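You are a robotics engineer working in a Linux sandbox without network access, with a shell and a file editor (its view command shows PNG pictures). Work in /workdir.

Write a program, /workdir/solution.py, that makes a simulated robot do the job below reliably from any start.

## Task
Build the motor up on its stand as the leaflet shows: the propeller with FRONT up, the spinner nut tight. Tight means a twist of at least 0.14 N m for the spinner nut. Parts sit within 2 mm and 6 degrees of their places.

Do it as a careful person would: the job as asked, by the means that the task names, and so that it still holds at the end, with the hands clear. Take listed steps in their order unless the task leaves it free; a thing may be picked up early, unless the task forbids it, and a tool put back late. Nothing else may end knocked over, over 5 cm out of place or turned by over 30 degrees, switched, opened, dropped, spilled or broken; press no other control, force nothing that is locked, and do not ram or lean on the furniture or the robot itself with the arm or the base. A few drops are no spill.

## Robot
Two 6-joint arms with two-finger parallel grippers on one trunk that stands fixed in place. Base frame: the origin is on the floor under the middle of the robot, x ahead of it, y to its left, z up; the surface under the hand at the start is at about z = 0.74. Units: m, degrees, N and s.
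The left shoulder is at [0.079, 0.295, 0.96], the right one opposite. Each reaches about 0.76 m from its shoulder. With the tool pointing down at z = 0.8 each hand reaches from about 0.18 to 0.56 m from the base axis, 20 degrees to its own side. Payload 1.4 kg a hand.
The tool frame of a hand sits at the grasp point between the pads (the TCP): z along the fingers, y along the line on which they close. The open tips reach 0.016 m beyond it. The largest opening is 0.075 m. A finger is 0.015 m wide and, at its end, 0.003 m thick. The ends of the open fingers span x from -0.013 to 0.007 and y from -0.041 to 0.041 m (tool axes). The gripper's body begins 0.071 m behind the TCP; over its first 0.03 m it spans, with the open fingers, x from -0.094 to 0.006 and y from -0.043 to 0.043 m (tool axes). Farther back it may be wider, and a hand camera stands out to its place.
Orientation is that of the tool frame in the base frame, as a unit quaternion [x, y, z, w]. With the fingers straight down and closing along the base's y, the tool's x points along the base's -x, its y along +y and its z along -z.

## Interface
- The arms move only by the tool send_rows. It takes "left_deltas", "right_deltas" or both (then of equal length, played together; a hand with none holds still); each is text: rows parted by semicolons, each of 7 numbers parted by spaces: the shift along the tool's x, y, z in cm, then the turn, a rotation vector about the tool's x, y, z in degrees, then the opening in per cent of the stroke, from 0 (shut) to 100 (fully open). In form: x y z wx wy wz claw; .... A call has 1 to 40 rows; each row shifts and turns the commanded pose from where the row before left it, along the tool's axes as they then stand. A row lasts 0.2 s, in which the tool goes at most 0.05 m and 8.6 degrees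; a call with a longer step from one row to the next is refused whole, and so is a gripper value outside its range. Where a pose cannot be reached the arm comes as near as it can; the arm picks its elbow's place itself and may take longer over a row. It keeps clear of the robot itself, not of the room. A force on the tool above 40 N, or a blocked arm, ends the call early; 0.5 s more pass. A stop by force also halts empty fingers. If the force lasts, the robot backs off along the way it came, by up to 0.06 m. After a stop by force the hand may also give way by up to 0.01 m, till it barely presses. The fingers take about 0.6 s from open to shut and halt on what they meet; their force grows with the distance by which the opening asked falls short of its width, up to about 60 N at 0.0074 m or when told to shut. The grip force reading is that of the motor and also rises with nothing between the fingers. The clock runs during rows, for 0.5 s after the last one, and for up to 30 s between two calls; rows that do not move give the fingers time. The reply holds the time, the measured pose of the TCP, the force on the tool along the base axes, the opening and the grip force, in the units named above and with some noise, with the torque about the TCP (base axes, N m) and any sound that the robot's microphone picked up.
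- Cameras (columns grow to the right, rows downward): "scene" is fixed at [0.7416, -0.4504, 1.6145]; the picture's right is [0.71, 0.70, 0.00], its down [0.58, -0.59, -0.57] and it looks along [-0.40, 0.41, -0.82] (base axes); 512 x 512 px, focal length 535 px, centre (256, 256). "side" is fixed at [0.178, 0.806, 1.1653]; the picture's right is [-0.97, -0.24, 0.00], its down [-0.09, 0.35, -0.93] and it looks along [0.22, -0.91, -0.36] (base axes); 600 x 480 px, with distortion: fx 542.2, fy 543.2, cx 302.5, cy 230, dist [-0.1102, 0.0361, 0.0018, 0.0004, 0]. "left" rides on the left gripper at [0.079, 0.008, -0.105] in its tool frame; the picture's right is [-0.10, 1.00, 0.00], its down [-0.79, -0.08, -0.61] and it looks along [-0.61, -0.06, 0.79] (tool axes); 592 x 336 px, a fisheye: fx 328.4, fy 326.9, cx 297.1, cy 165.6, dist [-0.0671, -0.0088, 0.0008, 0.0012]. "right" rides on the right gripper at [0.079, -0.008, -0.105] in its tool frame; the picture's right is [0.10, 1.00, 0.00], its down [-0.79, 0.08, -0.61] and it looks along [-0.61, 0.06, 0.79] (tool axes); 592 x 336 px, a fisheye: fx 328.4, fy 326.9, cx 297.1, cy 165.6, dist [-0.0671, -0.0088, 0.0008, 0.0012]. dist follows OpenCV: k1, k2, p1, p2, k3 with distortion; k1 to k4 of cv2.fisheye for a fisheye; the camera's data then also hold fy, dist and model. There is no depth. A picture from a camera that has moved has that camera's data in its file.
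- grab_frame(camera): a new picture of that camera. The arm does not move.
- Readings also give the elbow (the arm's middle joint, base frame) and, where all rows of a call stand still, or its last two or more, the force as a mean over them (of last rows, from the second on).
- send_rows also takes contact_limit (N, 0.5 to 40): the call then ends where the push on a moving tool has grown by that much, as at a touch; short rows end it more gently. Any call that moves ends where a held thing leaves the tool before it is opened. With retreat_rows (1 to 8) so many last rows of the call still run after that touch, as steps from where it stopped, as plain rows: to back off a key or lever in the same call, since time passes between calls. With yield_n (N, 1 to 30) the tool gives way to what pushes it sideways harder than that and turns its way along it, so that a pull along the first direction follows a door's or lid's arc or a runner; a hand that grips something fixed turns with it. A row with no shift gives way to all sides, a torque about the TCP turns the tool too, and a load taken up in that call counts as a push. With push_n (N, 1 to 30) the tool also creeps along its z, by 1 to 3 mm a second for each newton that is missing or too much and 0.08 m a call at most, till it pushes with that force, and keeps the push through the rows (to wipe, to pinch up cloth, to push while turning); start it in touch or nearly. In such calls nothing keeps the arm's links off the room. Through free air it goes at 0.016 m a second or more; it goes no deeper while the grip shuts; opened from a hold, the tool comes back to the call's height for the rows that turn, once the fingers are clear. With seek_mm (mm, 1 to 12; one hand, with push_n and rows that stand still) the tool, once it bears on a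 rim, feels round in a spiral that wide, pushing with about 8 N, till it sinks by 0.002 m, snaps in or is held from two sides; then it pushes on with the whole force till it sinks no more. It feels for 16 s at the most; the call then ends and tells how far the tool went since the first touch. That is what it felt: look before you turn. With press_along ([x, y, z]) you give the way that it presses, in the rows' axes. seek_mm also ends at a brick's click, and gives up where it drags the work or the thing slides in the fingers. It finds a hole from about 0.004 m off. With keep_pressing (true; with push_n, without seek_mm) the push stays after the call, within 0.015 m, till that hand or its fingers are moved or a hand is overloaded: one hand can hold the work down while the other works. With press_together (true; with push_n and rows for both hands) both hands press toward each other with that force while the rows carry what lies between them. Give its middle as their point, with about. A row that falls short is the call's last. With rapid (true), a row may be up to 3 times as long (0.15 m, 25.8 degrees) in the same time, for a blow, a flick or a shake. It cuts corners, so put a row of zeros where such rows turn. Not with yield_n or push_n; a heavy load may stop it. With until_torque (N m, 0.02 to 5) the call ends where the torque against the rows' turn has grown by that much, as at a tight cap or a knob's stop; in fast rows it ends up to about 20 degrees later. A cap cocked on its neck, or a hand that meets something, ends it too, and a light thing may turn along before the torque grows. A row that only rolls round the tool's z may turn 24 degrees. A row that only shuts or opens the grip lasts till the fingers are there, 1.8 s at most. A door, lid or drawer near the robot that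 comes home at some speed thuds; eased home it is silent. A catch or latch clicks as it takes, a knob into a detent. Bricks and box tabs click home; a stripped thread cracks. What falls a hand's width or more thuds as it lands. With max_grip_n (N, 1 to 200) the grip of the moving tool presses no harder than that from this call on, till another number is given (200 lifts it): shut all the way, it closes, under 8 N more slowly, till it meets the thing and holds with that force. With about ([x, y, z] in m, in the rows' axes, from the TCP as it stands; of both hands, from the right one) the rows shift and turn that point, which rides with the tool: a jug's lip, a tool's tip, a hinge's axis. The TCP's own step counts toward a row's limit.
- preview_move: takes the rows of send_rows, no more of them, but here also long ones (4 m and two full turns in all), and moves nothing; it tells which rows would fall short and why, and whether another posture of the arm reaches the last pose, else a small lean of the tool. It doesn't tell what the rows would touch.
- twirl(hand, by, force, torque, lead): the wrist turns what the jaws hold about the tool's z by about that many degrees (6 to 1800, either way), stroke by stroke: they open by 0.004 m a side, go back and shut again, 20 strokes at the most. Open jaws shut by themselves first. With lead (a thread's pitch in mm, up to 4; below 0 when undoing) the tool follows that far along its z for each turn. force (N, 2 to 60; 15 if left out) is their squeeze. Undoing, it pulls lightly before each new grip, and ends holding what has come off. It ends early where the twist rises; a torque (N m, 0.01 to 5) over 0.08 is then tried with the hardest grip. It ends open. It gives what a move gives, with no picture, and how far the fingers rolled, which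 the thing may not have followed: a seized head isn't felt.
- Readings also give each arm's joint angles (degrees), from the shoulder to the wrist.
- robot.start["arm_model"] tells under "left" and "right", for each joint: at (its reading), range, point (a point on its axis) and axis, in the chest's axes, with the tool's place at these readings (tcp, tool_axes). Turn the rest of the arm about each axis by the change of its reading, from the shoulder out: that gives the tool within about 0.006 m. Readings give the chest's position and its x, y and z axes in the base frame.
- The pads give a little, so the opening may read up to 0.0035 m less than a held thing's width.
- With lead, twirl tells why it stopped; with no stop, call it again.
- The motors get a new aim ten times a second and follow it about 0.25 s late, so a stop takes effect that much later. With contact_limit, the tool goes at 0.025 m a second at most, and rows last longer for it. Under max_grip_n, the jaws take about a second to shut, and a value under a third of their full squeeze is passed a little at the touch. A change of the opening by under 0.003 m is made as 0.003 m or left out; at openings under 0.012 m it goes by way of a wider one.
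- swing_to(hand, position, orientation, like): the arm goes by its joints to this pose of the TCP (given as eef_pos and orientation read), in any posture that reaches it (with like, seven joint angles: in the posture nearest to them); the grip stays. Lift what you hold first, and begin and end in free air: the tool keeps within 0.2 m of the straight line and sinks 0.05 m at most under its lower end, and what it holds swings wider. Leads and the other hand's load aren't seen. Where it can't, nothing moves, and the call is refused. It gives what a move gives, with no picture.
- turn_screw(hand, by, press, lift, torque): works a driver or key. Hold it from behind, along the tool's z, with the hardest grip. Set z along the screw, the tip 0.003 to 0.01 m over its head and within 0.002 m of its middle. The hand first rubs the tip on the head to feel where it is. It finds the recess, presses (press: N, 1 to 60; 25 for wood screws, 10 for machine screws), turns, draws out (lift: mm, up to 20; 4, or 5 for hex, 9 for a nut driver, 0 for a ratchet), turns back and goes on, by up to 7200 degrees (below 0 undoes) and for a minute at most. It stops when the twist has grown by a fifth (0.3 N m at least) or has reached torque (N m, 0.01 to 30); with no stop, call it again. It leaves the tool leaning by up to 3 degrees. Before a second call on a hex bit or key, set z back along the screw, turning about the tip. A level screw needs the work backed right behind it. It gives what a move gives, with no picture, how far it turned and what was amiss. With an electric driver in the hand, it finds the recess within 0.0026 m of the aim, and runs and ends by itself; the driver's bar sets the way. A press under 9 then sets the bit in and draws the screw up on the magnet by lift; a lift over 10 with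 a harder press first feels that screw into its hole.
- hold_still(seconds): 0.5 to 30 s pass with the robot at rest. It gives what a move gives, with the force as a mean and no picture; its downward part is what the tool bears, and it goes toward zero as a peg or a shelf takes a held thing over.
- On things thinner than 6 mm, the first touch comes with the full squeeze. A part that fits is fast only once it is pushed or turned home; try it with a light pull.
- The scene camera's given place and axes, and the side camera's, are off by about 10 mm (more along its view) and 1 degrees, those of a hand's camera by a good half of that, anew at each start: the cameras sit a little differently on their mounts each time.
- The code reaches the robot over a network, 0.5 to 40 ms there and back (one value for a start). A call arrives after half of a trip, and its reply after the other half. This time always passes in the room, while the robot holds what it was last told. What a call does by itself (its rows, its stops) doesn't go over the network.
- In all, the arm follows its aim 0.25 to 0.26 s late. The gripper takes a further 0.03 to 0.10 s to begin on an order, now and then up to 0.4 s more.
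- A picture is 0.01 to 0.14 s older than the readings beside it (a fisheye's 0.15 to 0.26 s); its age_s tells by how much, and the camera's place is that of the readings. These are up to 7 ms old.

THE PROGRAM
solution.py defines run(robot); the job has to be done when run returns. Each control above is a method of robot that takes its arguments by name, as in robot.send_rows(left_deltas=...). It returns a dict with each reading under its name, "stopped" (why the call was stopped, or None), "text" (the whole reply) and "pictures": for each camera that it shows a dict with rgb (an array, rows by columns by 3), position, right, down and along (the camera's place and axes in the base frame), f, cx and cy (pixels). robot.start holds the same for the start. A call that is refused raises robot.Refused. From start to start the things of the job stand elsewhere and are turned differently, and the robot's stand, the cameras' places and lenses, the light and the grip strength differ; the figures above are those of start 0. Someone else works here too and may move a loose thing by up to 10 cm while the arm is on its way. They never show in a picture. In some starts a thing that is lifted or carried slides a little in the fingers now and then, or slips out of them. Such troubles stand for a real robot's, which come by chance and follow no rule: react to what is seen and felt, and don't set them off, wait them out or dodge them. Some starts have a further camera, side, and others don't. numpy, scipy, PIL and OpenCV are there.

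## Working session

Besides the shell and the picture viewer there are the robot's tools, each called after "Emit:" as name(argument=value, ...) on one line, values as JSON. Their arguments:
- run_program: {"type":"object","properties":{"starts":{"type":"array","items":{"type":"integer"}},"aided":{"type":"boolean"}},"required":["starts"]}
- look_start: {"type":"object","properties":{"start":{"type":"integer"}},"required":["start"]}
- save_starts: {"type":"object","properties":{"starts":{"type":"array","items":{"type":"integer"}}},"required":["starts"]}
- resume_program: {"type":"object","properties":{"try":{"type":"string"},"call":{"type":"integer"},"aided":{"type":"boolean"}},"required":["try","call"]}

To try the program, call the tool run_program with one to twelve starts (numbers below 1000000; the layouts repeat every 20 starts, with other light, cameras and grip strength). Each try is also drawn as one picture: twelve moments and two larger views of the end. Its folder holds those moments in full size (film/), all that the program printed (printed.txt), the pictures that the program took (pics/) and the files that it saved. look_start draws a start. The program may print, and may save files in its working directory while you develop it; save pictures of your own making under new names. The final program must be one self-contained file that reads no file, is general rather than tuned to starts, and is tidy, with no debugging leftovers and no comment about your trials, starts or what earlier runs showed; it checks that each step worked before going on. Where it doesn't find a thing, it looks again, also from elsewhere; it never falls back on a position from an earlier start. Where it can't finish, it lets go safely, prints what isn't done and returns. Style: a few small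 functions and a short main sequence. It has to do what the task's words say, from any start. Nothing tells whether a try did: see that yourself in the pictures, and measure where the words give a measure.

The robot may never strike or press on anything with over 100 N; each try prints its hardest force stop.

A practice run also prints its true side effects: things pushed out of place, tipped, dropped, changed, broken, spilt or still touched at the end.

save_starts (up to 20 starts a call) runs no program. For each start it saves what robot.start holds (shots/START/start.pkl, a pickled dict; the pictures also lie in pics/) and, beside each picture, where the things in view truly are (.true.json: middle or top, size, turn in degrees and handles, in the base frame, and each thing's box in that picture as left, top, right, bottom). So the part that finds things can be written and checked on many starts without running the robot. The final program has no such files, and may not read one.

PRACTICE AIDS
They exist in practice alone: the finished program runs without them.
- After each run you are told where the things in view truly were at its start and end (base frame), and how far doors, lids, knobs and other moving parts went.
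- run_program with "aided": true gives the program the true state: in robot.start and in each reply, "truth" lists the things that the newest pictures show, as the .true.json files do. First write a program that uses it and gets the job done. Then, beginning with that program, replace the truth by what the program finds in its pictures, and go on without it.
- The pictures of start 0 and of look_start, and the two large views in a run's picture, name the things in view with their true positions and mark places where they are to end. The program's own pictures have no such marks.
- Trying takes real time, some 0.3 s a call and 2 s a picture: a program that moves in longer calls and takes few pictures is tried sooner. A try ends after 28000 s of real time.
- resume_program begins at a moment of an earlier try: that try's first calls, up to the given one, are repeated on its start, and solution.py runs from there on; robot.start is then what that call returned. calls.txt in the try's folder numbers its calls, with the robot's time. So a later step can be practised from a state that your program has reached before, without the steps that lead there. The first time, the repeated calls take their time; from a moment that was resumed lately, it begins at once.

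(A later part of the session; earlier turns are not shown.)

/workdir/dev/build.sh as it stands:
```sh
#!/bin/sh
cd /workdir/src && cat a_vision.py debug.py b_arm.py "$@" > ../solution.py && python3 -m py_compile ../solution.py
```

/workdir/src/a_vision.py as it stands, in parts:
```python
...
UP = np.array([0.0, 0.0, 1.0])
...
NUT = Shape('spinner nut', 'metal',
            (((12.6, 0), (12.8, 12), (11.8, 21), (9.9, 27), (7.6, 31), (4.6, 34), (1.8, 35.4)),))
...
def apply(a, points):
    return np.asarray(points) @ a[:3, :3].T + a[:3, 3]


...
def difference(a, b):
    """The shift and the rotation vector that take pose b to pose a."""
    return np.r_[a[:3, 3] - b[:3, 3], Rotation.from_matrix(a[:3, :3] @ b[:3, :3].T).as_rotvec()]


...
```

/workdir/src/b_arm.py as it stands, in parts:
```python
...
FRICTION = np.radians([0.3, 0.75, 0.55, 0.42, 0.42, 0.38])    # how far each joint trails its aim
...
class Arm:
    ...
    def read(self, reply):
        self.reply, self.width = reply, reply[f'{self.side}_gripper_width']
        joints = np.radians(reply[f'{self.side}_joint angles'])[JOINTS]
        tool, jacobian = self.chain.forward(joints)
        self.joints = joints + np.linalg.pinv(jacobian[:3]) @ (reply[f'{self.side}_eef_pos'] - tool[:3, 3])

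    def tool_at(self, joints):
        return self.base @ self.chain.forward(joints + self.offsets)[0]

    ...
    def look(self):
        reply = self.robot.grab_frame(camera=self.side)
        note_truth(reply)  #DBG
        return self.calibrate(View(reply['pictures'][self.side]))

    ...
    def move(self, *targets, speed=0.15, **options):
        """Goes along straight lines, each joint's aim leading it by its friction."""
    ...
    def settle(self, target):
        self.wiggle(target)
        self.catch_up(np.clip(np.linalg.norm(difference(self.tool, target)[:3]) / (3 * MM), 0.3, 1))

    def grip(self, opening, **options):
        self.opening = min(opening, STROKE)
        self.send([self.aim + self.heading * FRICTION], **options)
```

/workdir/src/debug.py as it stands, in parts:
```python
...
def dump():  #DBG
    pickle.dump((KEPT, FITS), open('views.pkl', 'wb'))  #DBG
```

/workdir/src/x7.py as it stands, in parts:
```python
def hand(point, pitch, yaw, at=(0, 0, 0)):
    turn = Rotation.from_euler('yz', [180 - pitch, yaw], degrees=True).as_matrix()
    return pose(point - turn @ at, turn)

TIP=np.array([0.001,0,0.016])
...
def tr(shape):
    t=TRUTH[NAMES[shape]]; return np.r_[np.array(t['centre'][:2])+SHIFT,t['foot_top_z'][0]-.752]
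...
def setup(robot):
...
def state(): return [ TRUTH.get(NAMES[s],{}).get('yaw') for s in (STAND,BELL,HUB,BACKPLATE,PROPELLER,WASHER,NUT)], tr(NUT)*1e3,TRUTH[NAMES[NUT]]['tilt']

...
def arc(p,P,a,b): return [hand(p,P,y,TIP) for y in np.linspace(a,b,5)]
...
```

```bash
cd /workdir && cat src/x3.py; echo ------; cat src/x6.py; echo -----; cat src/x7.py
```

```text
def hand(point, pitch, yaw, at=(0, 0, 0)):
    turn = Rotation.from_euler('yz', [180 - pitch, yaw], degrees=True).as_matrix()
    return pose(point - turn @ at, turn)

TIP=np.array([0.001,0,0.016])
NAMES={STAND:'motor stand',STATOR:'wound stator',BELL:'motor bell',HUB:'drive hub',BACKPLATE:'spinner backplate',PROPELLER:'large propeller',WASHER:'propeller washer',NUT:'spinner nut'}
def tr(shape):
    t=TRUTH[NAMES[shape]]; return np.r_[np.array(t['centre'][:2])+SHIFT,t['foot_top_z'][0]-.752]
def fitv(tag,shape,views,where,spread):
    w,f=refine(shape,views,where,spread); log_fit(tag,shape,views,w,f); log('   truth',tr(shape)*1e3,TRUTH[NAMES[shape]]['tilt'],TRUTH[NAMES[shape]]['yaw']); return w
def pick(A,shape,tip,pitch,yaw=None):
    p=tr(shape); yaw=A.bearing(p) if yaw is None else yaw
    A.opening=STROKE
    A.move(hand(p+UP*0.14,pitch,yaw,TIP),hand(p+UP*(0.08 if shape is BELL else shape.height+.03),pitch,yaw,TIP)); v0=A.look()
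    p=tr(shape)
    A.opening=min(STROKE,2*shape.radius+.024)
    A.move(hand(p+UP*(shape.height+.015),pitch,yaw,TIP)); A.settle(hand(p+UP*(shape.height+.012),pitch,yaw,TIP)); v=A.look()
    w=fitv('find',shape,[v],pose(tr(shape)),(3,0,0))
    G=hand(w[:3,3]+UP*tip*MM,pitch,yaw,TIP)
    for i in range(4):
        A.settle(G)
        if np.abs(difference(A.tool,G)[:3]).max()<0.8*MM: break
    A.grip(0,max_grip_n=30)
    w=fitv('gripped',shape,[A.look()],w,(1.5,0.3,1))
    held=inverse(A.tool)@w; log('held',held[:3,3]*1e3)
    A.move(moved(A.tool,UP*.025),speed=.03); A.move(moved(A.tool,UP*(.15-(A.tool@held)[2,3])))
    return held
def hover(A,shape,held,axis,entry,pitch,yaw=None):
    yaw=A.bearing(axis) if yaw is None else yaw
    def over(z):
        H=hand(axis,pitch,yaw); w=H@held
        return moved(H,axis+UP*z-w[:3,3],np.cross(w[:3,2],UP),w[:3,3])
    A.move(over(.15),over(entry+.02)); A.settle(over(entry+.012))
    v=A.look(); w=fitv('carried',shape,[v],A.tool@held,(1.5,1.5,3)); log('held change',mmdeg(difference(inverse(A.tool)@w,held)))
    for i in range(8):
        J=A.chain.forward(A.joints)[1]; d=J[:3,1]+np.cross(J[3:,1],A.tool[:3,:3]@held[:3,3]); d/=-d[2]
        A.settle(moved(over(entry),-d*.004))
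        if i==0: A.look()
        w=A.tool@held; miss=(w[:3,3]+d*(w[2,3]-entry)-axis)[:2]; log('miss',miss*1e3)
        if np.linalg.norm(miss)<.5*MM: break
    fitv('hover',shape,[A.look()],A.tool@held,(1.5,1.5,3))
    A.aim=A.aim+np.eye(6)[1]*0.012/-J[2,1]; A.heading=np.eye(6)[1]
    A.send([A.aim+A.heading*(FRICTION-0.012/-J[2,1]*k) for k in np.linspace(1,0,8)])
    z=(A.tool@held)[2,3]; print(shape.name,'tries',i,'entered',round((entry-z)*1e3,1),end=' ')
    for size in (2.3,3,4,5):
        if z>entry-.003:
            A.wiggle(over(entry-.007),size=size); z=(A.tool@held)[2,3]; print('wig',round((entry-z)*1e3,1),end=' ')
    return over
def place(A,shape,held,axis,entry,seat,pitch,yaw=None):
    over=hover(A,shape,held,axis,entry,pitch,yaw)
    A.wiggle(over(seat-.008),speed=.02,size=1.8); print('down',round((A.tool@held)[2,3]*1e3,1),end=' ')
    A.wiggle(over(seat-.025),speed=.02,size=1.8); print('down',round((A.tool@held)[2,3]*1e3,1),end=' ')
    A.look()
    A.wiggle(A.tool,size=1)
    A.grip(2*shape.radius+.016)
    A.move(moved(A.tool,UP*.03),speed=.05); v=A.look(); w=fitv('seated',shape,[v],pose(axis+UP*seat),(0.2,3,1))
    A.move(moved(A.tool,UP*(.17-A.tool[2,3]))); print('seat',(w[:3,3]-axis)*1e3,(tr(shape)-axis)*1e3)
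def park(A):
    A.move(hand(A.shoulder*[1,1,0]+[.3,0,.19],10,0))
def setup(robot):
    global SHIFT
    note_truth(robot.start)
    L, R = Arm(robot, 'left'), Arm(robot, 'right')
    for A in (L,R): A.look()
    note_truth(robot.grab_frame(camera='scene'))
    b=np.array(TRUTH['motor board']['centre'])[:2]; SHIFT=np.round(b/GRID)*GRID-b
    for A in (L,R):
        e=(A.tool-A.chain.tool)[:2,3]-SHIFT; A.base[:2,3]-=np.round(e/GRID)*GRID
    return L,R
def run(robot):
    try:
        L,R=setup(robot); views=[]
        for A in (R,L):
            s=tr(STAND); u=unit((s-A.shoulder)*[1,1,0])
            A.move(hand(s-u*.05+UP*.16,10,A.bearing(s))); views.append(A.look()); 
            if A is R: park(A)
        axis=fitv('stand',STAND,views,pose(tr(STAND)),(2,0,0))[:3,3]
        P=15
        place(L,STATOR,pick(L,STATOR,6,P),axis,.084,.058,P)
        place(L,BELL,pick(L,BELL,10,P),axis,.082,.057,P)
        place(L,HUB,pick(L,HUB,1.5,P),axis,.124,.087,P); park(L)
        place(R,BACKPLATE,pick(R,BACKPLATE,-2,P),axis,.124,.095,P)
        place(R,PROPELLER,pick(R,PROPELLER,2,P,15),axis,.124,.100,P,15)
        place(R,WASHER,pick(R,WASHER,-1.5,P),axis,.124,.1105,P,15); park(R)
    finally:
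        dump()
------


def hand(point, pitch, yaw, at=(0, 0, 0)):
    turn = Rotation.from_euler('yz', [180 - pitch, yaw], degrees=True).as_matrix()
    return pose(point - turn @ at, turn)

TIP=np.array([0.001,0,0.016])
NAMES={STAND:'motor stand',STATOR:'wound stator',BELL:'motor bell',HUB:'drive hub',BACKPLATE:'spinner backplate',PROPELLER:'large propeller',WASHER:'propeller washer',NUT:'spinner nut'}
def tr(shape):
    t=TRUTH[NAMES[shape]]; return np.r_[np.array(t['centre'][:2])+SHIFT,t['foot_top_z'][0]-.752]
def fitv(tag,shape,views,where,spread):
    w,f=refine(shape,views,where,spread); log_fit(tag,shape,views,w,f); log('   truth',tr(shape)*1e3,TRUTH[NAMES[shape]]['tilt'],TRUTH[NAMES[shape]]['yaw']); return w
def pick(A,shape,tip,pitch,yaw=None):
    p=tr(shape); yaw=A.bearing(p) if yaw is None else yaw
    A.opening=STROKE
    A.move(hand(p+UP*0.14,pitch,yaw,TIP),hand(p+UP*(0.08 if shape is BELL else shape.height+.03),pitch,yaw,TIP)); v0=A.look()
    p=tr(shape)
    A.opening=min(STROKE,2*shape.radius+.024)
    A.move(hand(p+UP*(shape.height+.015),pitch,yaw,TIP)); A.settle(hand(p+UP*(shape.height+.012),pitch,yaw,TIP)); v=A.look()
    w=fitv('find',shape,[v],pose(tr(shape)),(3,0,0))
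    G=hand(w[:3,3]+UP*tip*MM,pitch,yaw,TIP)
    for i in range(4):
        A.settle(G)
        if np.abs(difference(A.tool,G)[:3]).max()<0.8*MM: break
    A.grip(0,max_grip_n=30)
    w=fitv('gripped',shape,[A.look()],w,(1.5,0,0))
    held=inverse(A.tool)@w; log('held',held[:3,3]*1e3)
    A.move(moved(A.tool,UP*.025),speed=.03); A.move(moved(A.tool,UP*(.15-(A.tool@held)[2,3])))
    return held
def hover(A,shape,held,axis,entry,pitch,yaw=None):
    yaw=A.bearing(axis) if yaw is None else yaw
    def over(z):
        H=hand(axis,pitch,yaw); w=H@held
        return moved(H,axis+UP*z-w[:3,3],np.cross(w[:3,2],UP),w[:3,3])
    A.move(over(.15),over(entry+.02)); A.settle(over(entry+.012))
    v=A.look(); w=fitv('carried',shape,[v],A.tool@held,(1.5,1.5,3)); log('held change',mmdeg(difference(inverse(A.tool)@w,held)))
    for i in range(8):
        J=A.chain.forward(A.joints)[1]; d=J[:3,1]+np.cross(J[3:,1],A.tool[:3,:3]@held[:3,3]); d/=-d[2]
        A.settle(moved(over(entry),-d*.004))
        if i==0: A.look()
        w=A.tool@held; miss=(w[:3,3]+d*(w[2,3]-entry)-axis)[:2]; log('miss',miss*1e3)
        if np.linalg.norm(miss)<.5*MM: break
    va,vb=A.look(),A.other.look(); vb.grippers+=va.grippers
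    fitv('hover',shape,[va,vb],A.tool@held,(1.5,1.5,3))
    A.aim=A.aim+np.eye(6)[1]*0.012/-J[2,1]; A.heading=np.eye(6)[1]
    A.send([A.aim+A.heading*(FRICTION-0.012/-J[2,1]*k) for k in np.linspace(1,0,8)])
    z=(A.tool@held)[2,3]; print(shape.name,'tries',i,'entered',round((entry-z)*1e3,1),end=' ')
    for size in (2.3,3,4,5):
        if z>entry-.003:
            A.wiggle(over(entry-.007),size=size); z=(A.tool@held)[2,3]; print('wig',round((entry-z)*1e3,1),end=' ')
    return over
def place(A,shape,held,axis,entry,seat,pitch,yaw=None):
    over=hover(A,shape,held,axis,entry,pitch,yaw)
    A.wiggle(over(seat-.008),speed=.02,size=1.8); print('down',round((A.tool@held)[2,3]*1e3,1),end=' ')
    A.wiggle(over(seat-.025),speed=.02,size=1.8); print('down',round((A.tool@held)[2,3]*1e3,1),end=' ')
    A.look()
    A.wiggle(A.tool,size=1)
    A.grip(2*shape.radius+.016)
    A.move(moved(A.tool,UP*.03),speed=.05); v=A.look(); w=fitv('seated',shape,[v],pose(axis+UP*seat),(0.2,3,1))
    A.move(moved(A.tool,UP*(.17-A.tool[2,3]))); print('seat',(w[:3,3]-axis)*1e3,(tr(shape)-axis)*1e3)
def park(A):
    A.move(hand(A.shoulder*[1,1,0]+[.3,0,.19],10,0))
def setup(robot):
    global SHIFT
    print('arm_model' in robot.start, list(robot.start['pictures']))
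    for h in ('left','right'):
        if h not in robot.start['pictures']: robot.start['pictures'][h]=robot.grab_frame(camera=h)['pictures'][h]
    if 'arm_model' not in robot.start: robot.start['arm_model']=pickle.load(open('/workdir/shots/4/start.pkl','rb'))['arm_model']
    L, R = Arm(robot, 'left'), Arm(robot, 'right')
    for A in (L,R): A.look()
    note_truth(robot.grab_frame(camera='scene'))
    b=np.array(TRUTH['motor board']['centre'])[:2]; SHIFT=np.round(b/GRID)*GRID-b
    for A in (L,R):
        e=(A.tool-A.chain.forward(A.joints)[0])[:2,3]-SHIFT; A.base[:2,3]-=np.round(e/GRID)*GRID
    L.other,R.other=R,L
    return L,R

def observe(A,axis):
    u=unit((axis-A.shoulder)*[1,1,0]); A.opening=STROKE
    A.move(hand(axis-u*.16+UP*.15,30,A.bearing(axis))); return A.look()
def state(): return [ TRUTH.get(NAMES[s],{}).get('yaw') for s in (STAND,BELL,HUB,BACKPLATE,PROPELLER,WASHER,NUT)], tr(NUT)*1e3,TRUTH[NAMES[NUT]]['tilt']

def preview(A,targets):
    at=A.commanded; rows=[]
    for q in A.line(targets,.2):
        T=A.chain.forward(q)[0]; step=difference(inverse(at)@T,np.eye(4)); at=T
        rows.append(' '.join(f'{v:.2f}' for v in (*step[:3]*100,*np.degrees(step[3:]),100*A.opening/STROKE)))
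    return len(rows),A.robot.preview_move(**{A.side+'_deltas':';'.join(rows[:40])})['text'][:260]
def arc(p,P,a,b): return [hand(p,P,y,TIP) for y in np.linspace(a,b,5)]
def stroke(A,axis,P,a,b,grip=20):
    p=axis+UP*(tr(NUT)[2]+.005)
    A.move(*arc(p,P,b,a)); A.grip(0,max_grip_n=grip)
    A.move(*arc(p-UP*.003,P,a,b)); r=A.reply
    A.look(); log(*state(),r[A.side+'_ft_torque']); print(state()[0][1::5],state()[1][2],r[A.side+'_ft_torque'][2])
    A.grip(.038); return r[A.side+'_ft_torque'][2]
def run(robot):
    try:
        L,R=setup(robot)
        axis=tr(STAND); P=20
        stroke(L,axis,P,-20,-76)
        L.move(hand(axis+UP*.13,P,-70,TIP))
        Y=np.array([0,1.,0])
        R.move(hand(axis-Y*.16+UP*.14,50,80,TIP),hand(axis-Y*.06+UP*.085,72,88,TIP)); R.look()
        print(preview(R,[hand(axis+UP*.074,72,88,TIP)]))
        R.settle(hand(axis-Y*.02+UP*.074,72,88,TIP)); R.look(); R.settle(hand(axis+UP*.074,72,88,TIP)); R.grip(0,max_grip_n=25); R.look(); print(*state())
        robot.grab_frame(camera='side'); robot.grab_frame(camera='scene')
        print(preview(L,arc(axis+UP*.12,P,-70,60)))
        for i in range(36):
            if stroke(L,axis,P,-25,-125)>.2: break
        R.look(); robot.grab_frame(camera='side'); robot.grab_frame(camera='scene')
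    finally:
        dump()
-----


def hand(point, pitch, yaw, at=(0, 0, 0)):
    turn = Rotation.from_euler('yz', [180 - pitch, yaw], degrees=True).as_matrix()
    return pose(point - turn @ at, turn)

TIP=np.array([0.001,0,0.016])
NAMES={STAND:'motor stand',STATOR:'wound stator',BELL:'motor bell',HUB:'drive hub',BACKPLATE:'spinner backplate',PROPELLER:'large propeller',WASHER:'propeller washer',NUT:'spinner nut'}
def tr(shape):
    t=TRUTH[NAMES[shape]]; return np.r_[np.array(t['centre'][:2])+SHIFT,t['foot_top_z'][0]-.752]
def fitv(tag,shape,views,where,spread):
    w,f=refine(shape,views,where,spread); log_fit(tag,shape,views,w,f); log('   truth',tr(shape)*1e3,TRUTH[NAMES[shape]]['tilt'],TRUTH[NAMES[shape]]['yaw']); return w
def pick(A,shape,tip,pitch,yaw=None):
    p=tr(shape); yaw=A.bearing(p) if yaw is None else yaw
    A.opening=STROKE
    A.move(hand(p+UP*0.14,pitch,yaw,TIP),hand(p+UP*(0.08 if shape is BELL else shape.height+.03),pitch,yaw,TIP)); v0=A.look()
    p=tr(shape)
    A.opening=min(STROKE,2*shape.radius+.024)
    A.move(hand(p+UP*(shape.height+.015),pitch,yaw,TIP)); A.settle(hand(p+UP*(shape.height+.012),pitch,yaw,TIP)); v=A.look()
    w=fitv('find',shape,[v],pose(tr(shape)),(3,0,0))
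    G=hand(w[:3,3]+UP*tip*MM,pitch,yaw,TIP)
    for i in range(4):
        A.settle(G)
        if np.abs(difference(A.tool,G)[:3]).max()<0.8*MM: break
    A.grip(0,max_grip_n=30)
    w=fitv('gripped',shape,[A.look()],w,(1.5,0,0))
    held=inverse(A.tool)@w; log('held',held[:3,3]*1e3)
    A.move(moved(A.tool,UP*.025),speed=.03); A.move(moved(A.tool,UP*(.15-(A.tool@held)[2,3])))
    return held
def hover(A,shape,held,axis,entry,pitch,yaw=None):
    yaw=A.bearing(axis) if yaw is None else yaw
    def over(z):
        H=hand(axis,pitch,yaw); w=H@held
        return moved(H,axis+UP*z-w[:3,3],np.cross(w[:3,2],UP),w[:3,3])
    A.move(over(.15),over(entry+.02)); A.settle(over(entry+.012))
    v=A.look(); w=fitv('carried',shape,[v],A.tool@held,(1.5,1.5,3)); log('held change',mmdeg(difference(inverse(A.tool)@w,held)))
    for i in range(8):
        J=A.chain.forward(A.joints)[1]; d=J[:3,1]+np.cross(J[3:,1],A.tool[:3,:3]@held[:3,3]); d/=-d[2]
        A.settle(moved(over(entry),-d*.004))
        if i==0: A.look()
        w=A.tool@held; miss=(w[:3,3]+d*(w[2,3]-entry)-axis)[:2]; log('miss',miss*1e3)
        if np.linalg.norm(miss)<.5*MM: break
    va,vb=A.look(),A.other.look(); vb.grippers+=va.grippers
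    fitv('hover',shape,[va,vb],A.tool@held,(1.5,1.5,3))
    A.aim=A.aim+np.eye(6)[1]*0.012/-J[2,1]; A.heading=np.eye(6)[1]
    A.send([A.aim+A.heading*(FRICTION-0.012/-J[2,1]*k) for k in np.linspace(1,0,8)])
    z=(A.tool@held)[2,3]; print(shape.name,'tries',i,'entered',round((entry-z)*1e3,1),end=' ')
    for size in (2.3,3,4,5):
        if z>entry-.003:
            A.wiggle(over(entry-.007),size=size); z=(A.tool@held)[2,3]; print('wig',round((entry-z)*1e3,1),end=' ')
    return over
def place(A,shape,held,axis,entry,seat,pitch,yaw=None):
    over=hover(A,shape,held,axis,entry,pitch,yaw)
    A.wiggle(over(seat-.008),speed=.02,size=1.8); print('down',round((A.tool@held)[2,3]*1e3,1),end=' ')
    A.wiggle(over(seat-.025),speed=.02,size=1.8); print('down',round((A.tool@held)[2,3]*1e3,1),end=' ')
    A.look()
    A.wiggle(A.tool,size=1)
    A.grip(2*shape.radius+.016)
    A.move(moved(A.tool,UP*.03),speed=.05); v=A.look(); w=fitv('seated',shape,[v],pose(axis+UP*seat),(0.2,3,1))
    A.move(moved(A.tool,UP*(.17-A.tool[2,3]))); print('seat',(w[:3,3]-axis)*1e3,(tr(shape)-axis)*1e3)
def park(A):
    A.move(hand(A.shoulder*[1,1,0]+[.3,0,.19],10,0))
def setup(robot):
    global SHIFT
    print('arm_model' in robot.start, list(robot.start['pictures']))
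    for h in ('left','right'):
        if h not in robot.start['pictures']: robot.start['pictures'][h]=robot.grab_frame(camera=h)['pictures'][h]
    if 'arm_model' not in robot.start: robot.start['arm_model']=pickle.load(open('/workdir/shots/4/start.pkl','rb'))['arm_model']
    L, R = Arm(robot, 'left'), Arm(robot, 'right')
    for A in (L,R): A.look()
    note_truth(robot.grab_frame(camera='scene'))
    b=np.array(TRUTH['motor board']['centre'])[:2]; SHIFT=np.round(b/GRID)*GRID-b
    for A in (L,R):
        e=(A.tool-A.chain.forward(A.joints)[0])[:2,3]-SHIFT; A.base[:2,3]-=np.round(e/GRID)*GRID
    L.other,R.other=R,L
    return L,R

def observe(A,axis):
    u=unit((axis-A.shoulder)*[1,1,0]); A.opening=STROKE
    A.move(hand(axis-u*.16+UP*.15,30,A.bearing(axis))); return A.look()
def state(): return [ TRUTH.get(NAMES[s],{}).get('yaw') for s in (STAND,BELL,HUB,BACKPLATE,PROPELLER,WASHER,NUT)], tr(NUT)*1e3,TRUTH[NAMES[NUT]]['tilt']

def preview(A,targets):
    at=A.commanded; rows=[]
    for q in A.line(targets,.2):
        T=A.chain.forward(q)[0]; step=difference(inverse(at)@T,np.eye(4)); at=T
        rows.append(' '.join(f'{v:.2f}' for v in (*step[:3]*100,*np.degrees(step[3:]),100*A.opening/STROKE)))
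    return len(rows),A.robot.preview_move(**{A.side+'_deltas':';'.join(rows[:40])})['text'][:260]
def arc(p,P,a,b): return [hand(p,P,y,TIP) for y in np.linspace(a,b,5)]
def stroke(A,axis,P,a,b,grip=20):
    p=axis+UP*(tr(NUT)[2]+.005)
    A.move(*arc(p,P,b,a)); A.grip(0,max_grip_n=grip)
    A.move(*arc(p-UP*.003,P,a,b)); r=A.reply
    A.look(); log(*state(),r[A.side+'_ft_torque']); print(state()[0][1::5],state()[1][2],r[A.side+'_ft_torque'][2])
    A.grip(.038); return r[A.side+'_ft_torque'][2]

def run(robot):
    try:
        L,R=setup(robot)
        p=tr(NUT)+UP*.005; P=20
        L.settle(hand(p,P,-125,TIP)); L.settle(hand(p,P,-125,TIP)); L.move(*arc(p,P,-125,-30)); L.settle(hand(p,P,-30,TIP))
        L.grip(0,max_grip_n=40); L.grip(0)
        for y in (-31,-32,-33,-34,-36,-38,-41,-44,-48,-52,-56,-60,-65,-70,-68,-66,-64,-62,-60,-55,-50):
            L.move(hand(p,P,y,TIP)); r=L.reply; L.look(); print(y,state()[0][1::5],r['left_ft_torque'][2],r['right_ft_torque'][2],round(np.degrees(difference(L.tool,L.tool_at(L.aim))[5]),1))
            if r['left_ft_torque'][2]>1.2: break
    finally:
        dump()
```

```bash
cd /workdir && cat dev/fits.py dev/dbg.py dev/reach.py dev/cam0.py dev/mont.py dev/plot.py; cat runs/016_start4/log.txt | tail -30
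```

```text
"""python3 dev/fits.py RUN [all|fits|i,j,k] : draw fits or whole views"""
import sys,pickle,glob; sys.path.insert(0,'/workdir/dev')
from dbg import *
from a_vision import *
SH={s.name:s for s in (STAND,STATOR,BELL,HUB,BACKPLATE,PROPELLER,WASHER,NUT)}
def load(run):
    K,F=pickle.load(open(glob.glob(f'/workdir/runs/{run}*/views.pkl' if '_' not in run else f'/workdir/runs/{run}/views.pkl')[0],'rb')); vs=[]
    for i,k in enumerate(K):
        v=View.__new__(View); v.__dict__.update(k); v.rgb=v.rgb.astype(np.float32); v.index=i; vs.append(v)
    return vs,F
if __name__=='__main__':
    vs,F=load(sys.argv[1]); what=sys.argv[2] if len(sys.argv)>2 else 'fits'
    if what[0].isdigit() or what=='all':
        idx=range(len(vs)) if what=='all' else [j for p in what.split(',') for j in (range(int(p.split('-')[0]),min(len(vs),int(p.split('-')[-1])+1)))]
        cols=2 if len(idx)<5 else 3 if len(idx)<13 else 4 if len(idx)<25 else 6
        montage([(255*(vs[i].rgb[::-1,::-1,::-1]/255)**.75).astype(np.uint8) for i in idx],'/workdir/view/a.png',cols,1500/cols/592,[f'{i}{vs[i].side[0]}' for i in idx])
    else:
        ims=[];lab=[]
        for tag,name,idx,w,f in F:
            if what=='fits' or what in tag+' '+name:
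                for i in idx[-2:]: ims.append(draw(vs[i],[(SH[name],w)])); lab.append(f'{i} {tag} {f[0]:.2f} {f[1]:.2f}')
        cols=8 if len(ims)>15 else 5
        montage(ims,'/workdir/view/a.png',cols,5/cols,lab)
import sys; sys.path.insert(0,'/workdir/src')
import numpy as np, cv2
from mont import montage
import a_vision as V
def draw(view, items, size=None, scale=5, about=None):
    """crop with outlines"""
    shape,where=items[0]
    c=view.project(V.apply(where,V.UP*shape.height/2) if about is None else about)
    if size is None:
        size=int(max(20,1.9*shape.radius/np.linalg.norm(view.pose[:3,3]-where[:3,3])*330)); scale=150/size
    A=np.float32([[scale,0,(size-c[0])*scale],[0,scale,(size-c[1])*scale]])
    n=int(2*size*scale)
    im=cv2.warpAffine((255*(view.rgb[...,::-1]/255)**.75).astype(np.uint8),A,(n,n),flags=cv2.INTER_CUBIC)
    for k,(shape,where) in enumerate(items):
        o=V.Outline(shape,view,where)
        for p in view.project(o.points):
            q=A@np.r_[p,1]; cv2.circle(im,(int(q[0]*16),int(q[1]*16)),12,[(0,255,255),(255,0,255),(255,255,0)][k%3],-1,cv2.LINE_AA,4)
    return im[::-1,::-1].copy()
import sys,pickle; sys.path.insert(0,'/workdir')
from solution import *
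s=pickle.load(open('/workdir/shots/4/start.pkl','rb'))
def mk(side):
    A=Arm.__new__(Arm); A.side=side; A.chain=Kinematics(s['arm_model'][side],np.array(s['chest position'])); A.base=pose(-UP*.752); A.offsets=np.zeros(6); return A
L,R=mk('left'),mk('right')
def rng_(A,p,pitch,zs):
    b=int(A.bearing(p)//5*5); out=[]
    for d in (-5,5):
        y=b; q=A.chain.home
        while abs(y-b)<150:
            ok=True
            for z in zs:
                q,o=A.joints_for(hand(p+UP*z,pitch,y,TIP),q); ok&=o
            if not ok: break
            y+=d
        out.append(y-d)
    return '%4d..%4d'%tuple(out) if out[0]<=out[1] else '    --    '
if __name__=='__main__':
  for x in (.368,.418,.468):
    for y in (-.115,-.015,.085):
        p=np.array([x,y,0]); print(x,y)
        print('  L nut ',*[rng_(L,p,P,(.12,.135)) for P in (0,10,20,30,40)])
        print('  R nut ',*[rng_(R,p,P,(.10,.135)) for P in (0,10,20,30,40)])
        print('  R prop',*[rng_(R,p+[.085,-.235,0],P,(.014,.05)) for P in (0,10,20,30,40)])
        print('  hold  ',rng_(R,p,72,(.074,)),rng_(L,p,72,(.074,)))
import numpy as np, cv2, pickle, json, glob
from scipy.spatial.transform import Rotation as Rot
np.set_printoptions(precision=4, suppress=True, linewidth=160)
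class View:
    def __init__(s,p):
        s.rgb=p['rgb']; s.p=np.array(p['position'],float)
        s.R=Rot.from_matrix(np.column_stack([p['right'],p['down'],p['along']])).as_matrix()
        s.f=np.array([p['f'],p.get('fy',p['f'])]); s.c=np.array([p['cx'],p['cy']]); s.model=p.get('model'); s.k=np.array(p.get('dist',np.zeros(5)))
    def project(s,P,R=None,p=None):
        R=s.R if R is None else R; p=s.p if p is None else p
        Q=(np.asarray(P)-p)@R
        if s.model=='fisheye':
            r=np.hypot(Q[...,0],Q[...,1])+1e-12; th=np.arctan2(r,Q[...,2]); t2=th*th
            d=th*(1+t2*(s.k[0]+t2*(s.k[1]+t2*(s.k[2]+t2*s.k[3]))))
            xy=Q[...,:2]*(d/r)[...,None]
        else:
            x,y=Q[...,0]/Q[...,2],Q[...,1]/Q[...,2]; r2=x*x+y*y; k=s.k
            g=1+r2*(k[0]+r2*(k[1]+r2*k[4]))
            xy=np.stack([x*g+2*k[2]*x*y+k[3]*(r2+2*x*x),y*g+k[2]*(r2+2*y*y)+2*k[3]*x*y],-1)
        return xy*s.f+s.c
def rectify(v,x0,x1,y0,y1,z,res):
    X,Y=np.meshgrid(np.arange(x0,x1,res),np.arange(y0,y1,res),indexing='ij')
    uv=v.project(np.stack([X,Y,0*X+z],-1)).astype(np.float32)
    return cv2.remap(v.rgb,uv[...,0],uv[...,1],cv2.INTER_CUBIC)
def truth(i):
    th={}
    for f in glob.glob(f'/workdir/shots/{i%20}/pics/*.true.json'):
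        for t in json.load(open(f))['things']: th[t['name']]=t
    return th
def start(i): return pickle.load(open(f'/workdir/shots/{i}/start.pkl','rb'))
exec(open('/workdir/dev/kin0.py').read())
def rays(s,uv):
    xy=(np.asarray(uv,float)-s.c)/s.f
    if s.model=='fisheye':
        d=np.hypot(xy[...,0],xy[...,1])+1e-12; th=d.copy()
        for _ in range(8):
            t2=th*th; th=d/(1+t2*(s.k[0]+t2*(s.k[1]+t2*(s.k[2]+t2*s.k[3]))))
        return np.concatenate([xy*(np.sin(th)/d)[...,None],np.cos(th)[...,None]],-1)
    xy=cv2.undistortPoints(xy.reshape(-1,1,2),np.eye(3),s.k).reshape(xy.shape)
    r=np.concatenate([xy,np.ones(xy.shape[:-1]+(1,))],-1)
    return r/np.linalg.norm(r,axis=-1,keepdims=True)
View.rays=rays
import sys,glob,cv2,numpy as np,os
def montage(ims,out,cols=2,scale=1,labels=None):
    ims=[cv2.resize(i,None,fx=scale,fy=scale,interpolation=cv2.INTER_CUBIC if scale>1 else cv2.INTER_AREA) for i in ims]
    h=max(i.shape[0] for i in ims); w=max(i.shape[1] for i in ims)
    rows=(len(ims)+cols-1)//cols
    M=np.zeros((rows*h,cols*w,3),np.uint8)
    for k,i in enumerate(ims):
        r,c=divmod(k,cols); M[r*h:r*h+i.shape[0],c*w:c*w+i.shape[1]]=i
        if labels: cv2.putText(M,str(labels[k]),(c*w+3,r*h+14),0,0.45,(0,255,255),1,cv2.LINE_AA)
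    cv2.imwrite(out,M)
if __name__=='__main__':
    out,cols,scale=sys.argv[1],int(sys.argv[2]),float(sys.argv[3]); fs=sys.argv[4:]
    crop=None
    if ',' in fs[0] and not os.path.exists(fs[0]): crop=list(map(int,fs[0].split(','))); fs=fs[1:]
    ims=[cv2.imread(f) for f in fs]
    if crop: ims=[i[crop[1]:crop[3],crop[0]:crop[2]] for i in ims]
    g=float(os.environ.get('GAM',1))
    ims=[(255*(i/255.)**g).astype(np.uint8) for i in ims]
    montage(ims,out,cols,scale,[os.path.basename(f) for f in fs])
import numpy as np, cv2
from mont import montage
COL=[(200,0,0),(0,0,220),(0,150,0),(0,140,200),(150,0,150),(0,0,0)]
def plot(series,w=260,h=260,xl=None,yl=None,grid=None,dots=True):
    im=np.full((h,w,3),255,np.uint8)
    X=np.concatenate([s[0] for s in series]); Y=np.concatenate([s[1] for s in series])
    xl=xl or (X.min(),X.max()); yl=yl or (Y.min(),Y.max())
    f=lambda x,y:np.column_stack([(np.asarray(x)-xl[0])/(xl[1]-xl[0]+1e-12)*(w-10)+5,h-5-(np.asarray(y)-yl[0])/(yl[1]-yl[0]+1e-12)*(h-10)])
    if grid:
        for g in np.arange(np.ceil(yl[0]/grid)*grid,yl[1],grid):
            y=int(f([0],[g])[0,1]); cv2.line(im,(0,y),(w,y),(215,215,215) if abs(g)>1e-9 else (140,140,140)); cv2.putText(im,'%g'%round(g,3),(w-35,y),0,.3,(0,0,0))
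    for k,s in enumerate(series):
        p=(f(*s)*16).astype(np.int32); cv2.polylines(im,[p],False,COL[k%6],1,cv2.LINE_AA,4)
        if dots:
            for q in p: cv2.circle(im,tuple(q),24,COL[k%6],-1,cv2.LINE_AA,4)
    cv2.rectangle(im,(0,0),(w-1,h-1),(0,0,0))
    return im
  grid left (1609, np.float64(0.87)) miss [-7.4  17.36  2.17  2.21 -1.63 -0.18] sd [0.38 0.27 0.19]
  view 0
  grid right (156, np.float64(0.89)) miss [-13.8    9.42  -7.61   0.6    2.18  -0.55] sd [3.06 2.65 1.66]
  view 1
  grid left (1653, np.float64(0.88)) miss [ 0.04 -0.02 -0.22 -0.02 -0.05 -0.07] sd [0.38 0.26 0.19]
  view 2
  NO GRID right (172, np.float64(0.78), array([108,  27]))
  view 3
  t 736.9 l 11 wiggle  at [360.09   6.68 133.81] err [-4.51  3.96 -3.56  0.84  1.27 -0.58] F [-3.08, 3.19, 0.01] M [-0.17, -0.1, 0.0] w 74.8 0.0 
  t 739.6 l 11 wiggle  at [360.     6.47 134.23] err [-4.6   3.76 -3.15  0.92  1.08 -0.11] F [0.24, 0.64, 0.86] M [-0.11, 0.01, -0.02] w 74.8 0.0 
  t 744.8 l 23 move  at [334.09 -42.53 140.78] err [-23.98 -43.8    3.4   -7.7    3.14  -5.54] F [-9.47, -0.91, -0.02] M [-0.09, -0.1, -0.25] w 75.0 0.3 
  t 747.5 l 11 wiggle  at [334.29 -42.44 140.85] err [-23.78 -43.71   3.47  -8.1    2.95  -5.44] F [-8.68, -3.29, -1.65] M [0.07, -0.15, -0.19] w 75.0 0.2 
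```

View /workdir/start0/pics/000_scene.png

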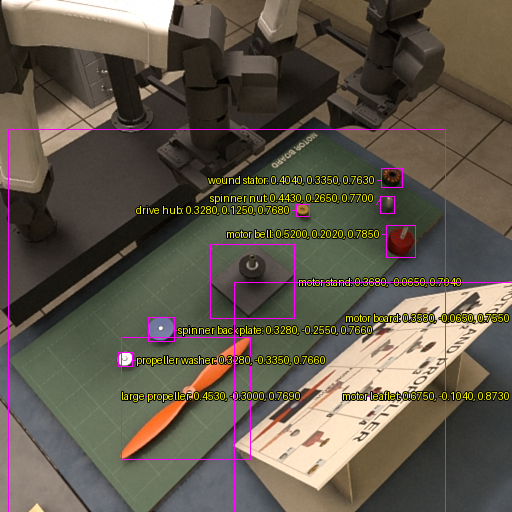

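View /workdir/start0/pics/000_side.png

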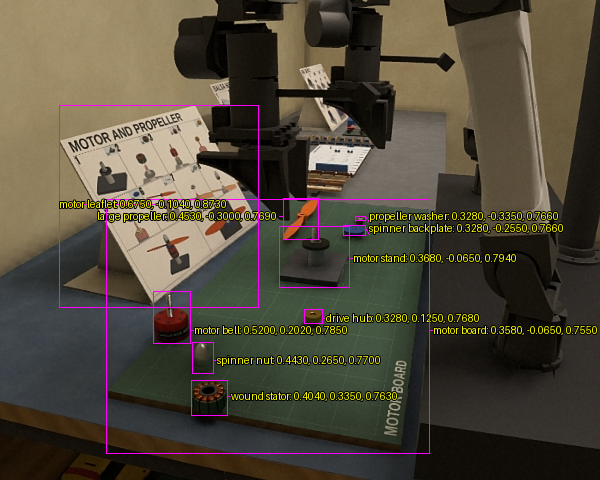

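```bash
cd /workdir && python3 - <<'E'
s=open('src/x7.py').read()
s=s[:s.index('\ndef run(robot):')]+'''
def run(robot):
    try:
        L,R=setup(robot); L.opening=.036; R.opening=0
        p=tr(NUT)+UP*.005; P=20
        print(apply(L.tool,TIP)*1e3,p*1e3)
        L.settle(hand(p,P,-120,TIP)); L.move(*arc(p,P,-120,-30)); L.look(); L.settle(hand(p,P,-30,TIP))
        L.grip(0,max_grip_n=40); L.grip(0)
        for y in (-31,-32,-33,-34,-36,-38,-41,-44,-48,-52,-56,-60,-65,-70,-80,-90,-100,-95,-90,-85,-80,-75,-70):
            L.move(hand(p,P,y,TIP)); r=L.reply; L.look(); print(y,state()[0][1::5],r['left_ft_torque'][2],r['right_ft_torque'][2],round(np.degrees(difference(L.tool,L.tool_at(L.aim))[5]),1),np.degrees(L.aim+L.heading*FRICTION-L.joints))
            if r['left_ft_torque'][2]>1.5: break
    finally:
        dump()
'''
open('src/x8.py','w').write(s)
E
dev/build.sh x8.py; tail -5 runs/015_start4/calls.txt
```

```text
359 731.7 s grab_frame
360 732.9 s send_rows
361 732.9 s grab_frame
362 733.0 s grab_frame
363 733.0 s grab_frame
```

Emit:
resume_program(try="015_start4", call=360, aided=true)

```text
start 4: the program crashed; ended at 768 s after 44 calls; force stops 0; side effects: motor bell is still touched; motor spinner is still touched; picture: runs/017_start4/film.png
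truly, at the start (base frame, m): wound stator middle [0.342, 0.325, 0.763], turned -179.0 degrees; motor bell middle [0.52, 0.276, 0.785], turned 153.0 degrees; drive hub middle [0.328, 0.175, 0.768], turned -90.0 degrees; spinner backplate middle [0.328, -0.205, 0.766], turned -90.0 degrees; large propeller middle [0.453, -0.25, 0.769], turned -90.0 degrees; propeller washer middle [0.328, -0.285, 0.766], turned -90.0 degrees; spinner nut middle [0.443, 0.315, 0.77], turned -90.0 degrees; motor stand middle [0.368, -0.015, 0.794], turned -90.0 degrees; motor board middle [0.358, -0.015, 0.755], turned -90.0 degrees; motor leaflet middle [0.674, -0.117, 0.873], turned -87.0 degrees
truly, at the end (base frame, m): wound stator middle [0.367, -0.013, 0.821], turned 126.0 degrees; motor bell middle [0.368, -0.012, 0.844], turned -12.0 degrees; drive hub middle [0.368, -0.012, 0.845], turned 137.0 degrees; spinner backplate middle [0.368, -0.012, 0.851], turned -178.0 degrees; large propeller middle [0.368, -0.013, 0.859], turned 142.0 degrees; propeller washer middle [0.369, -0.013, 0.867], turned -149.0 degrees; spinner nut middle [0.369, -0.013, 0.887], turned 98.0 degrees; motor stand middle [0.367, -0.012, 0.794], turned -92.0 degrees; motor board middle [0.359, -0.015, 0.755], turned -90.0 degrees; motor leaflet middle [0.674, -0.117, 0.873], turned -87.0 degrees
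True []
[359.57   3.37 116.48] [362.  -1. 122.]
-31 [27.0, 146.0] 0.14 -0.08 0.8 [-0.08 -0.3   0.41 -0.09 -0.75 -0.95]
-32 [27.0, 145.0] 0.21 -0.1 1.1 [-0.18 -0.72  0.29 -0.11 -0.58 -1.34]
-33 [27.0, 145.0] 0.25 -0.16 1.6 [-0.22 -0.75  0.41 -0.19 -0.8  -1.85]
-34 [27.0, 143.0] 0.27 -0.14 1.6 [-0.11 -0.46 -0.13  0.34 -0.58 -1.79]
-36 [27.0, 141.0] 0.29 -0.13 1.6 [ 0.01 -0.53  0.01  0.19 -0.33 -1.78]
-38 [27.0, 140.0] 0.27 -0.13 1.6 [-0.04 -0.65  0.15  0.06 -0.4  -1.83]
-41 [27.0, 137.0] 0.3 -0.2 1.7 [-0.06 -0.56  0.01  0.23 -0.47 -1.89]
-44 [26.0, 136.0] 0.38 -0.24 2.4 [-0.07 -0.55 -0.06  0.35 -0.69 -2.54]
-48 [26.0, 136.0] 0.38 -0.26 2.3 [ 0.06 -0.21 -0.45  0.95 -0.46 -2.4 ]
-52 [26.0, 136.0] 0.29 -0.18 2.1 [-0.03  0.53 -1.1   1.36 -0.53 -2.34]
-56 [26.0, 135.0] 0.36 -0.3 2.3 [-0.03  0.7  -0.67  0.73 -0.55 -2.47]
-60 [25.0, 135.0] 0.4 -0.24 2.3 [ 0.02  0.65 -0.56  0.71 -0.35 -2.46]
-65 [24.0, 134.0] 0.51 -0.39 3.0 [-0.03  0.67 -0.67  1.05 -0.48 -3.25]
-70 [21.0, 131.0] 0.62 -0.45 3.6 [-0.05  0.78 -0.92  1.47 -0.72 -3.87]
-80 [9.0, 119.0] 0.3 -0.07 1.4 [-0.19  0.54 -0.44  0.87 -0.34 -1.74]
-90 [-1.0, 109.0] 0.28 -0.07 1.1 [-0.19  0.73 -0.76  1.12 -0.   -1.6 ]
Traceback (most recent call last):
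  File "solution.py", line 700, in run
    L.move(hand(p,P,y,TIP)); r=L.reply; L.look(); print(y,state()[0][1::5],r['left_ft_torque'][2],r['right_ft_torque'][2],round(np.degrees(difference(L.tool,L.tool_at(L.aim))[5]),1),np.degrees(L.aim+L.heading*FRICTION-L.joints))
    ~~~~~~^^^^^^^^^^^^^^^^^
  File "solution.py", line 579, in move
    self.send(commands, **options)
    ~~~~~~~~~^^^^^^^^^^^^^^^^^^^^^
  File "solution.py", line 555, in send
    raise Trouble(self.reply['stopped'])
<run_path>.Trouble: stopped in row 4 (right hand): the held thing left the tool; the commanded pose is now the measured one
```

```bash
cd /workdir && grep -v "view\|grid" runs/017_start4/log.txt | cut -c1-220; ls runs/017_start4 runs/017_start4/film; python3 dev/fits.py 017 4,5,12,16,18,20
```

```text
  t 736.7 l 11 wiggle  at [366.74   0.51 130.92] err [ 2.47 -2.41 -6.46 -0.26 -0.17 -0.81] F [-2.44, 1.91, -1.39] M [-0.03, -0.04, -0.01] w 35.4 0.0 
  t 741.0 l 19 move  at [356.78   0.23 137.18] err [-1.29 -1.04 -0.2   0.02  0.25 -0.32] F [-3.34, 4.25, -0.76] M [-0.04, -0.01, -0.02] w 35.4 0.1 
  t 743.8 l 11 wiggle  at [358.21   0.11 136.85] err [ 0.14 -1.16 -0.52 -0.17  0.03 -0.22] F [-1.18, 0.9, -0.47] M [0.0, -0.04, 0.01] w 35.4 0.0 
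  t 744.9 l 3 grip {'max_grip_n': 40} at [359.89   1.42 137.01] err [ 1.82  0.16 -0.37  0.09 -0.29 -0.06] F [1.06, -1.02, 0.14] M [0.04, -0.06, -0.02] w 25.0 36.3 
  t 746.0 l 3 grip  at [359.89   1.42 137.01] err [ 1.82  0.16 -0.37  0.09 -0.29 -0.06] F [0.58, -0.9, 0.16] M [-0.02, -0.08, 0.04] w 25.0 36.2 
  t 747.2 l 3 move  at [360.38   1.93 137.08] err [ 2.26  0.6  -0.3  -0.12 -0.29  0.84] F [2.22, -3.3, 0.87] M [0.08, -0.02, 0.14] w 25.0 36.7 
  t 748.4 l 3 move  at [358.85   1.63 136.25] err [ 0.69  0.23 -1.13 -0.21  0.02  1.08] F [2.38, -4.21, 0.3] M [0.06, -0.07, 0.21] w 25.0 35.7 
  t 749.5 l 3 move  at [358.96   1.61 136.51] err [ 0.76  0.14 -0.87 -0.2  -0.02  1.59] F [-0.02, -1.55, 0.11] M [0.0, -0.08, 0.25] w 25.0 35.9 
  t 750.8 l 3 move  at [358.97   1.96 136.67] err [ 0.72  0.43 -0.71 -0.57 -0.1   1.57] F [3.46, -4.83, 0.49] M [0.05, 0.02, 0.27] w 25.0 36.1 
  t 752.0 l 3 move  at [359.21   2.24 136.76] err [ 0.88  0.58 -0.62 -0.66  0.14  1.6 ] F [2.54, -3.49, -0.41] M [0.0, -0.08, 0.29] w 25.0 36.3 
  t 753.1 l 3 move  at [359.17   2.23 136.47] err [ 0.74  0.44 -0.91 -0.53  0.19  1.61] F [-0.59, -1.03, -1.57] M [0.05, -0.09, 0.27] w 25.0 36.8 
  t 754.3 l 3 move  at [359.36   2.4  136.54] err [ 0.78  0.43 -0.84 -0.58  0.09  1.68] F [2.9, -3.98, 0.26] M [0.05, 0.05, 0.3] w 25.0 36.2 
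  t 755.5 l 3 move  at [359.6    2.57 136.31] err [ 0.86  0.42 -1.06 -0.61  0.09  2.36] F [2.01, -3.87, -0.45] M [0.1, 0.05, 0.38] w 25.0 36.3 
  t 756.7 l 3 move  at [360.36   2.83 136.28] err [ 1.4   0.46 -1.09 -0.81  0.13  2.27] F [-0.43, -1.21, -2.27] M [0.1, 0.0, 0.38] w 25.0 36.6 
  t 757.9 l 3 move  at [359.84   3.14 136.44] err [ 0.63  0.57 -0.93 -0.68  0.13  2.15] F [-3.16, 1.79, 0.31] M [-0.01, -0.01, 0.29] w 24.8 35.7 
  t 759.0 l 3 move  at [360.29   3.17 136.61] err [ 0.82  0.41 -0.76 -0.41  0.41  2.28] F [-4.93, 2.65, -0.21] M [0.0, -0.1, 0.36] w 24.8 35.3 
  t 760.2 l 3 move  at [360.69   3.   136.83] err [ 0.96  0.07 -0.54 -0.53  0.53  2.26] F [-4.04, 2.36, 0.07] M [0.01, -0.12, 0.4] w 24.6 34.4 
  t 761.4 l 3 move  at [361.07   2.39 136.61] err [ 0.98 -0.72 -0.77 -0.68  0.55  2.98] F [-5.18, 2.61, -0.05] M [-0.01, -0.02, 0.51] w 24.6 34.3 
  t 762.6 l 3 move  at [361.78   2.49 136.48] err [ 1.33 -0.77 -0.9  -0.72  0.41  3.62] F [-4.48, 2.09, -0.25] M [-0.04, -0.02, 0.62] w 24.6 34.2 
  t 764.5 l 4 move  at [362.18   2.17 136.62] err [ 0.97 -1.3  -0.76 -0.38  0.27  1.36] F [-4.26, 1.6, -0.29] M [-0.02, -0.06, 0.3] w 24.6 34.9 
  t 765.9 l 4 move  at [362.15   1.95 136.66] err [ 0.15 -1.58 -0.72 -0.62  0.36  1.15] F [-7.6, 3.7, 0.0] M [-0.05, -0.12, 0.28] w 24.6 34.8 
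  t 768.1 l 4 move  at [360.04   3.27 137.38] err [-2.75 -0.2   0.01 -0.24  0.7   0.11] F [-4.88, 3.03, 0.08] M [-0.01, -0.03, 0.02] w 24.6 34.5 ['stopped in row 4 (right hand): the held thing left the tool; the commande
runs/017_start4:
calls.txt
film
film.png
log.txt
pics
printed.txt
solution.py
views.pkl

runs/017_start4/film:
00_732s.png
01_732s.png
02_732s.png
03_734s.png
04_734s.png
05_734s.png
06_734s.png
07_734s.png
08_734s.png
09_768s.png
10_768s.png
11_768s.png
```

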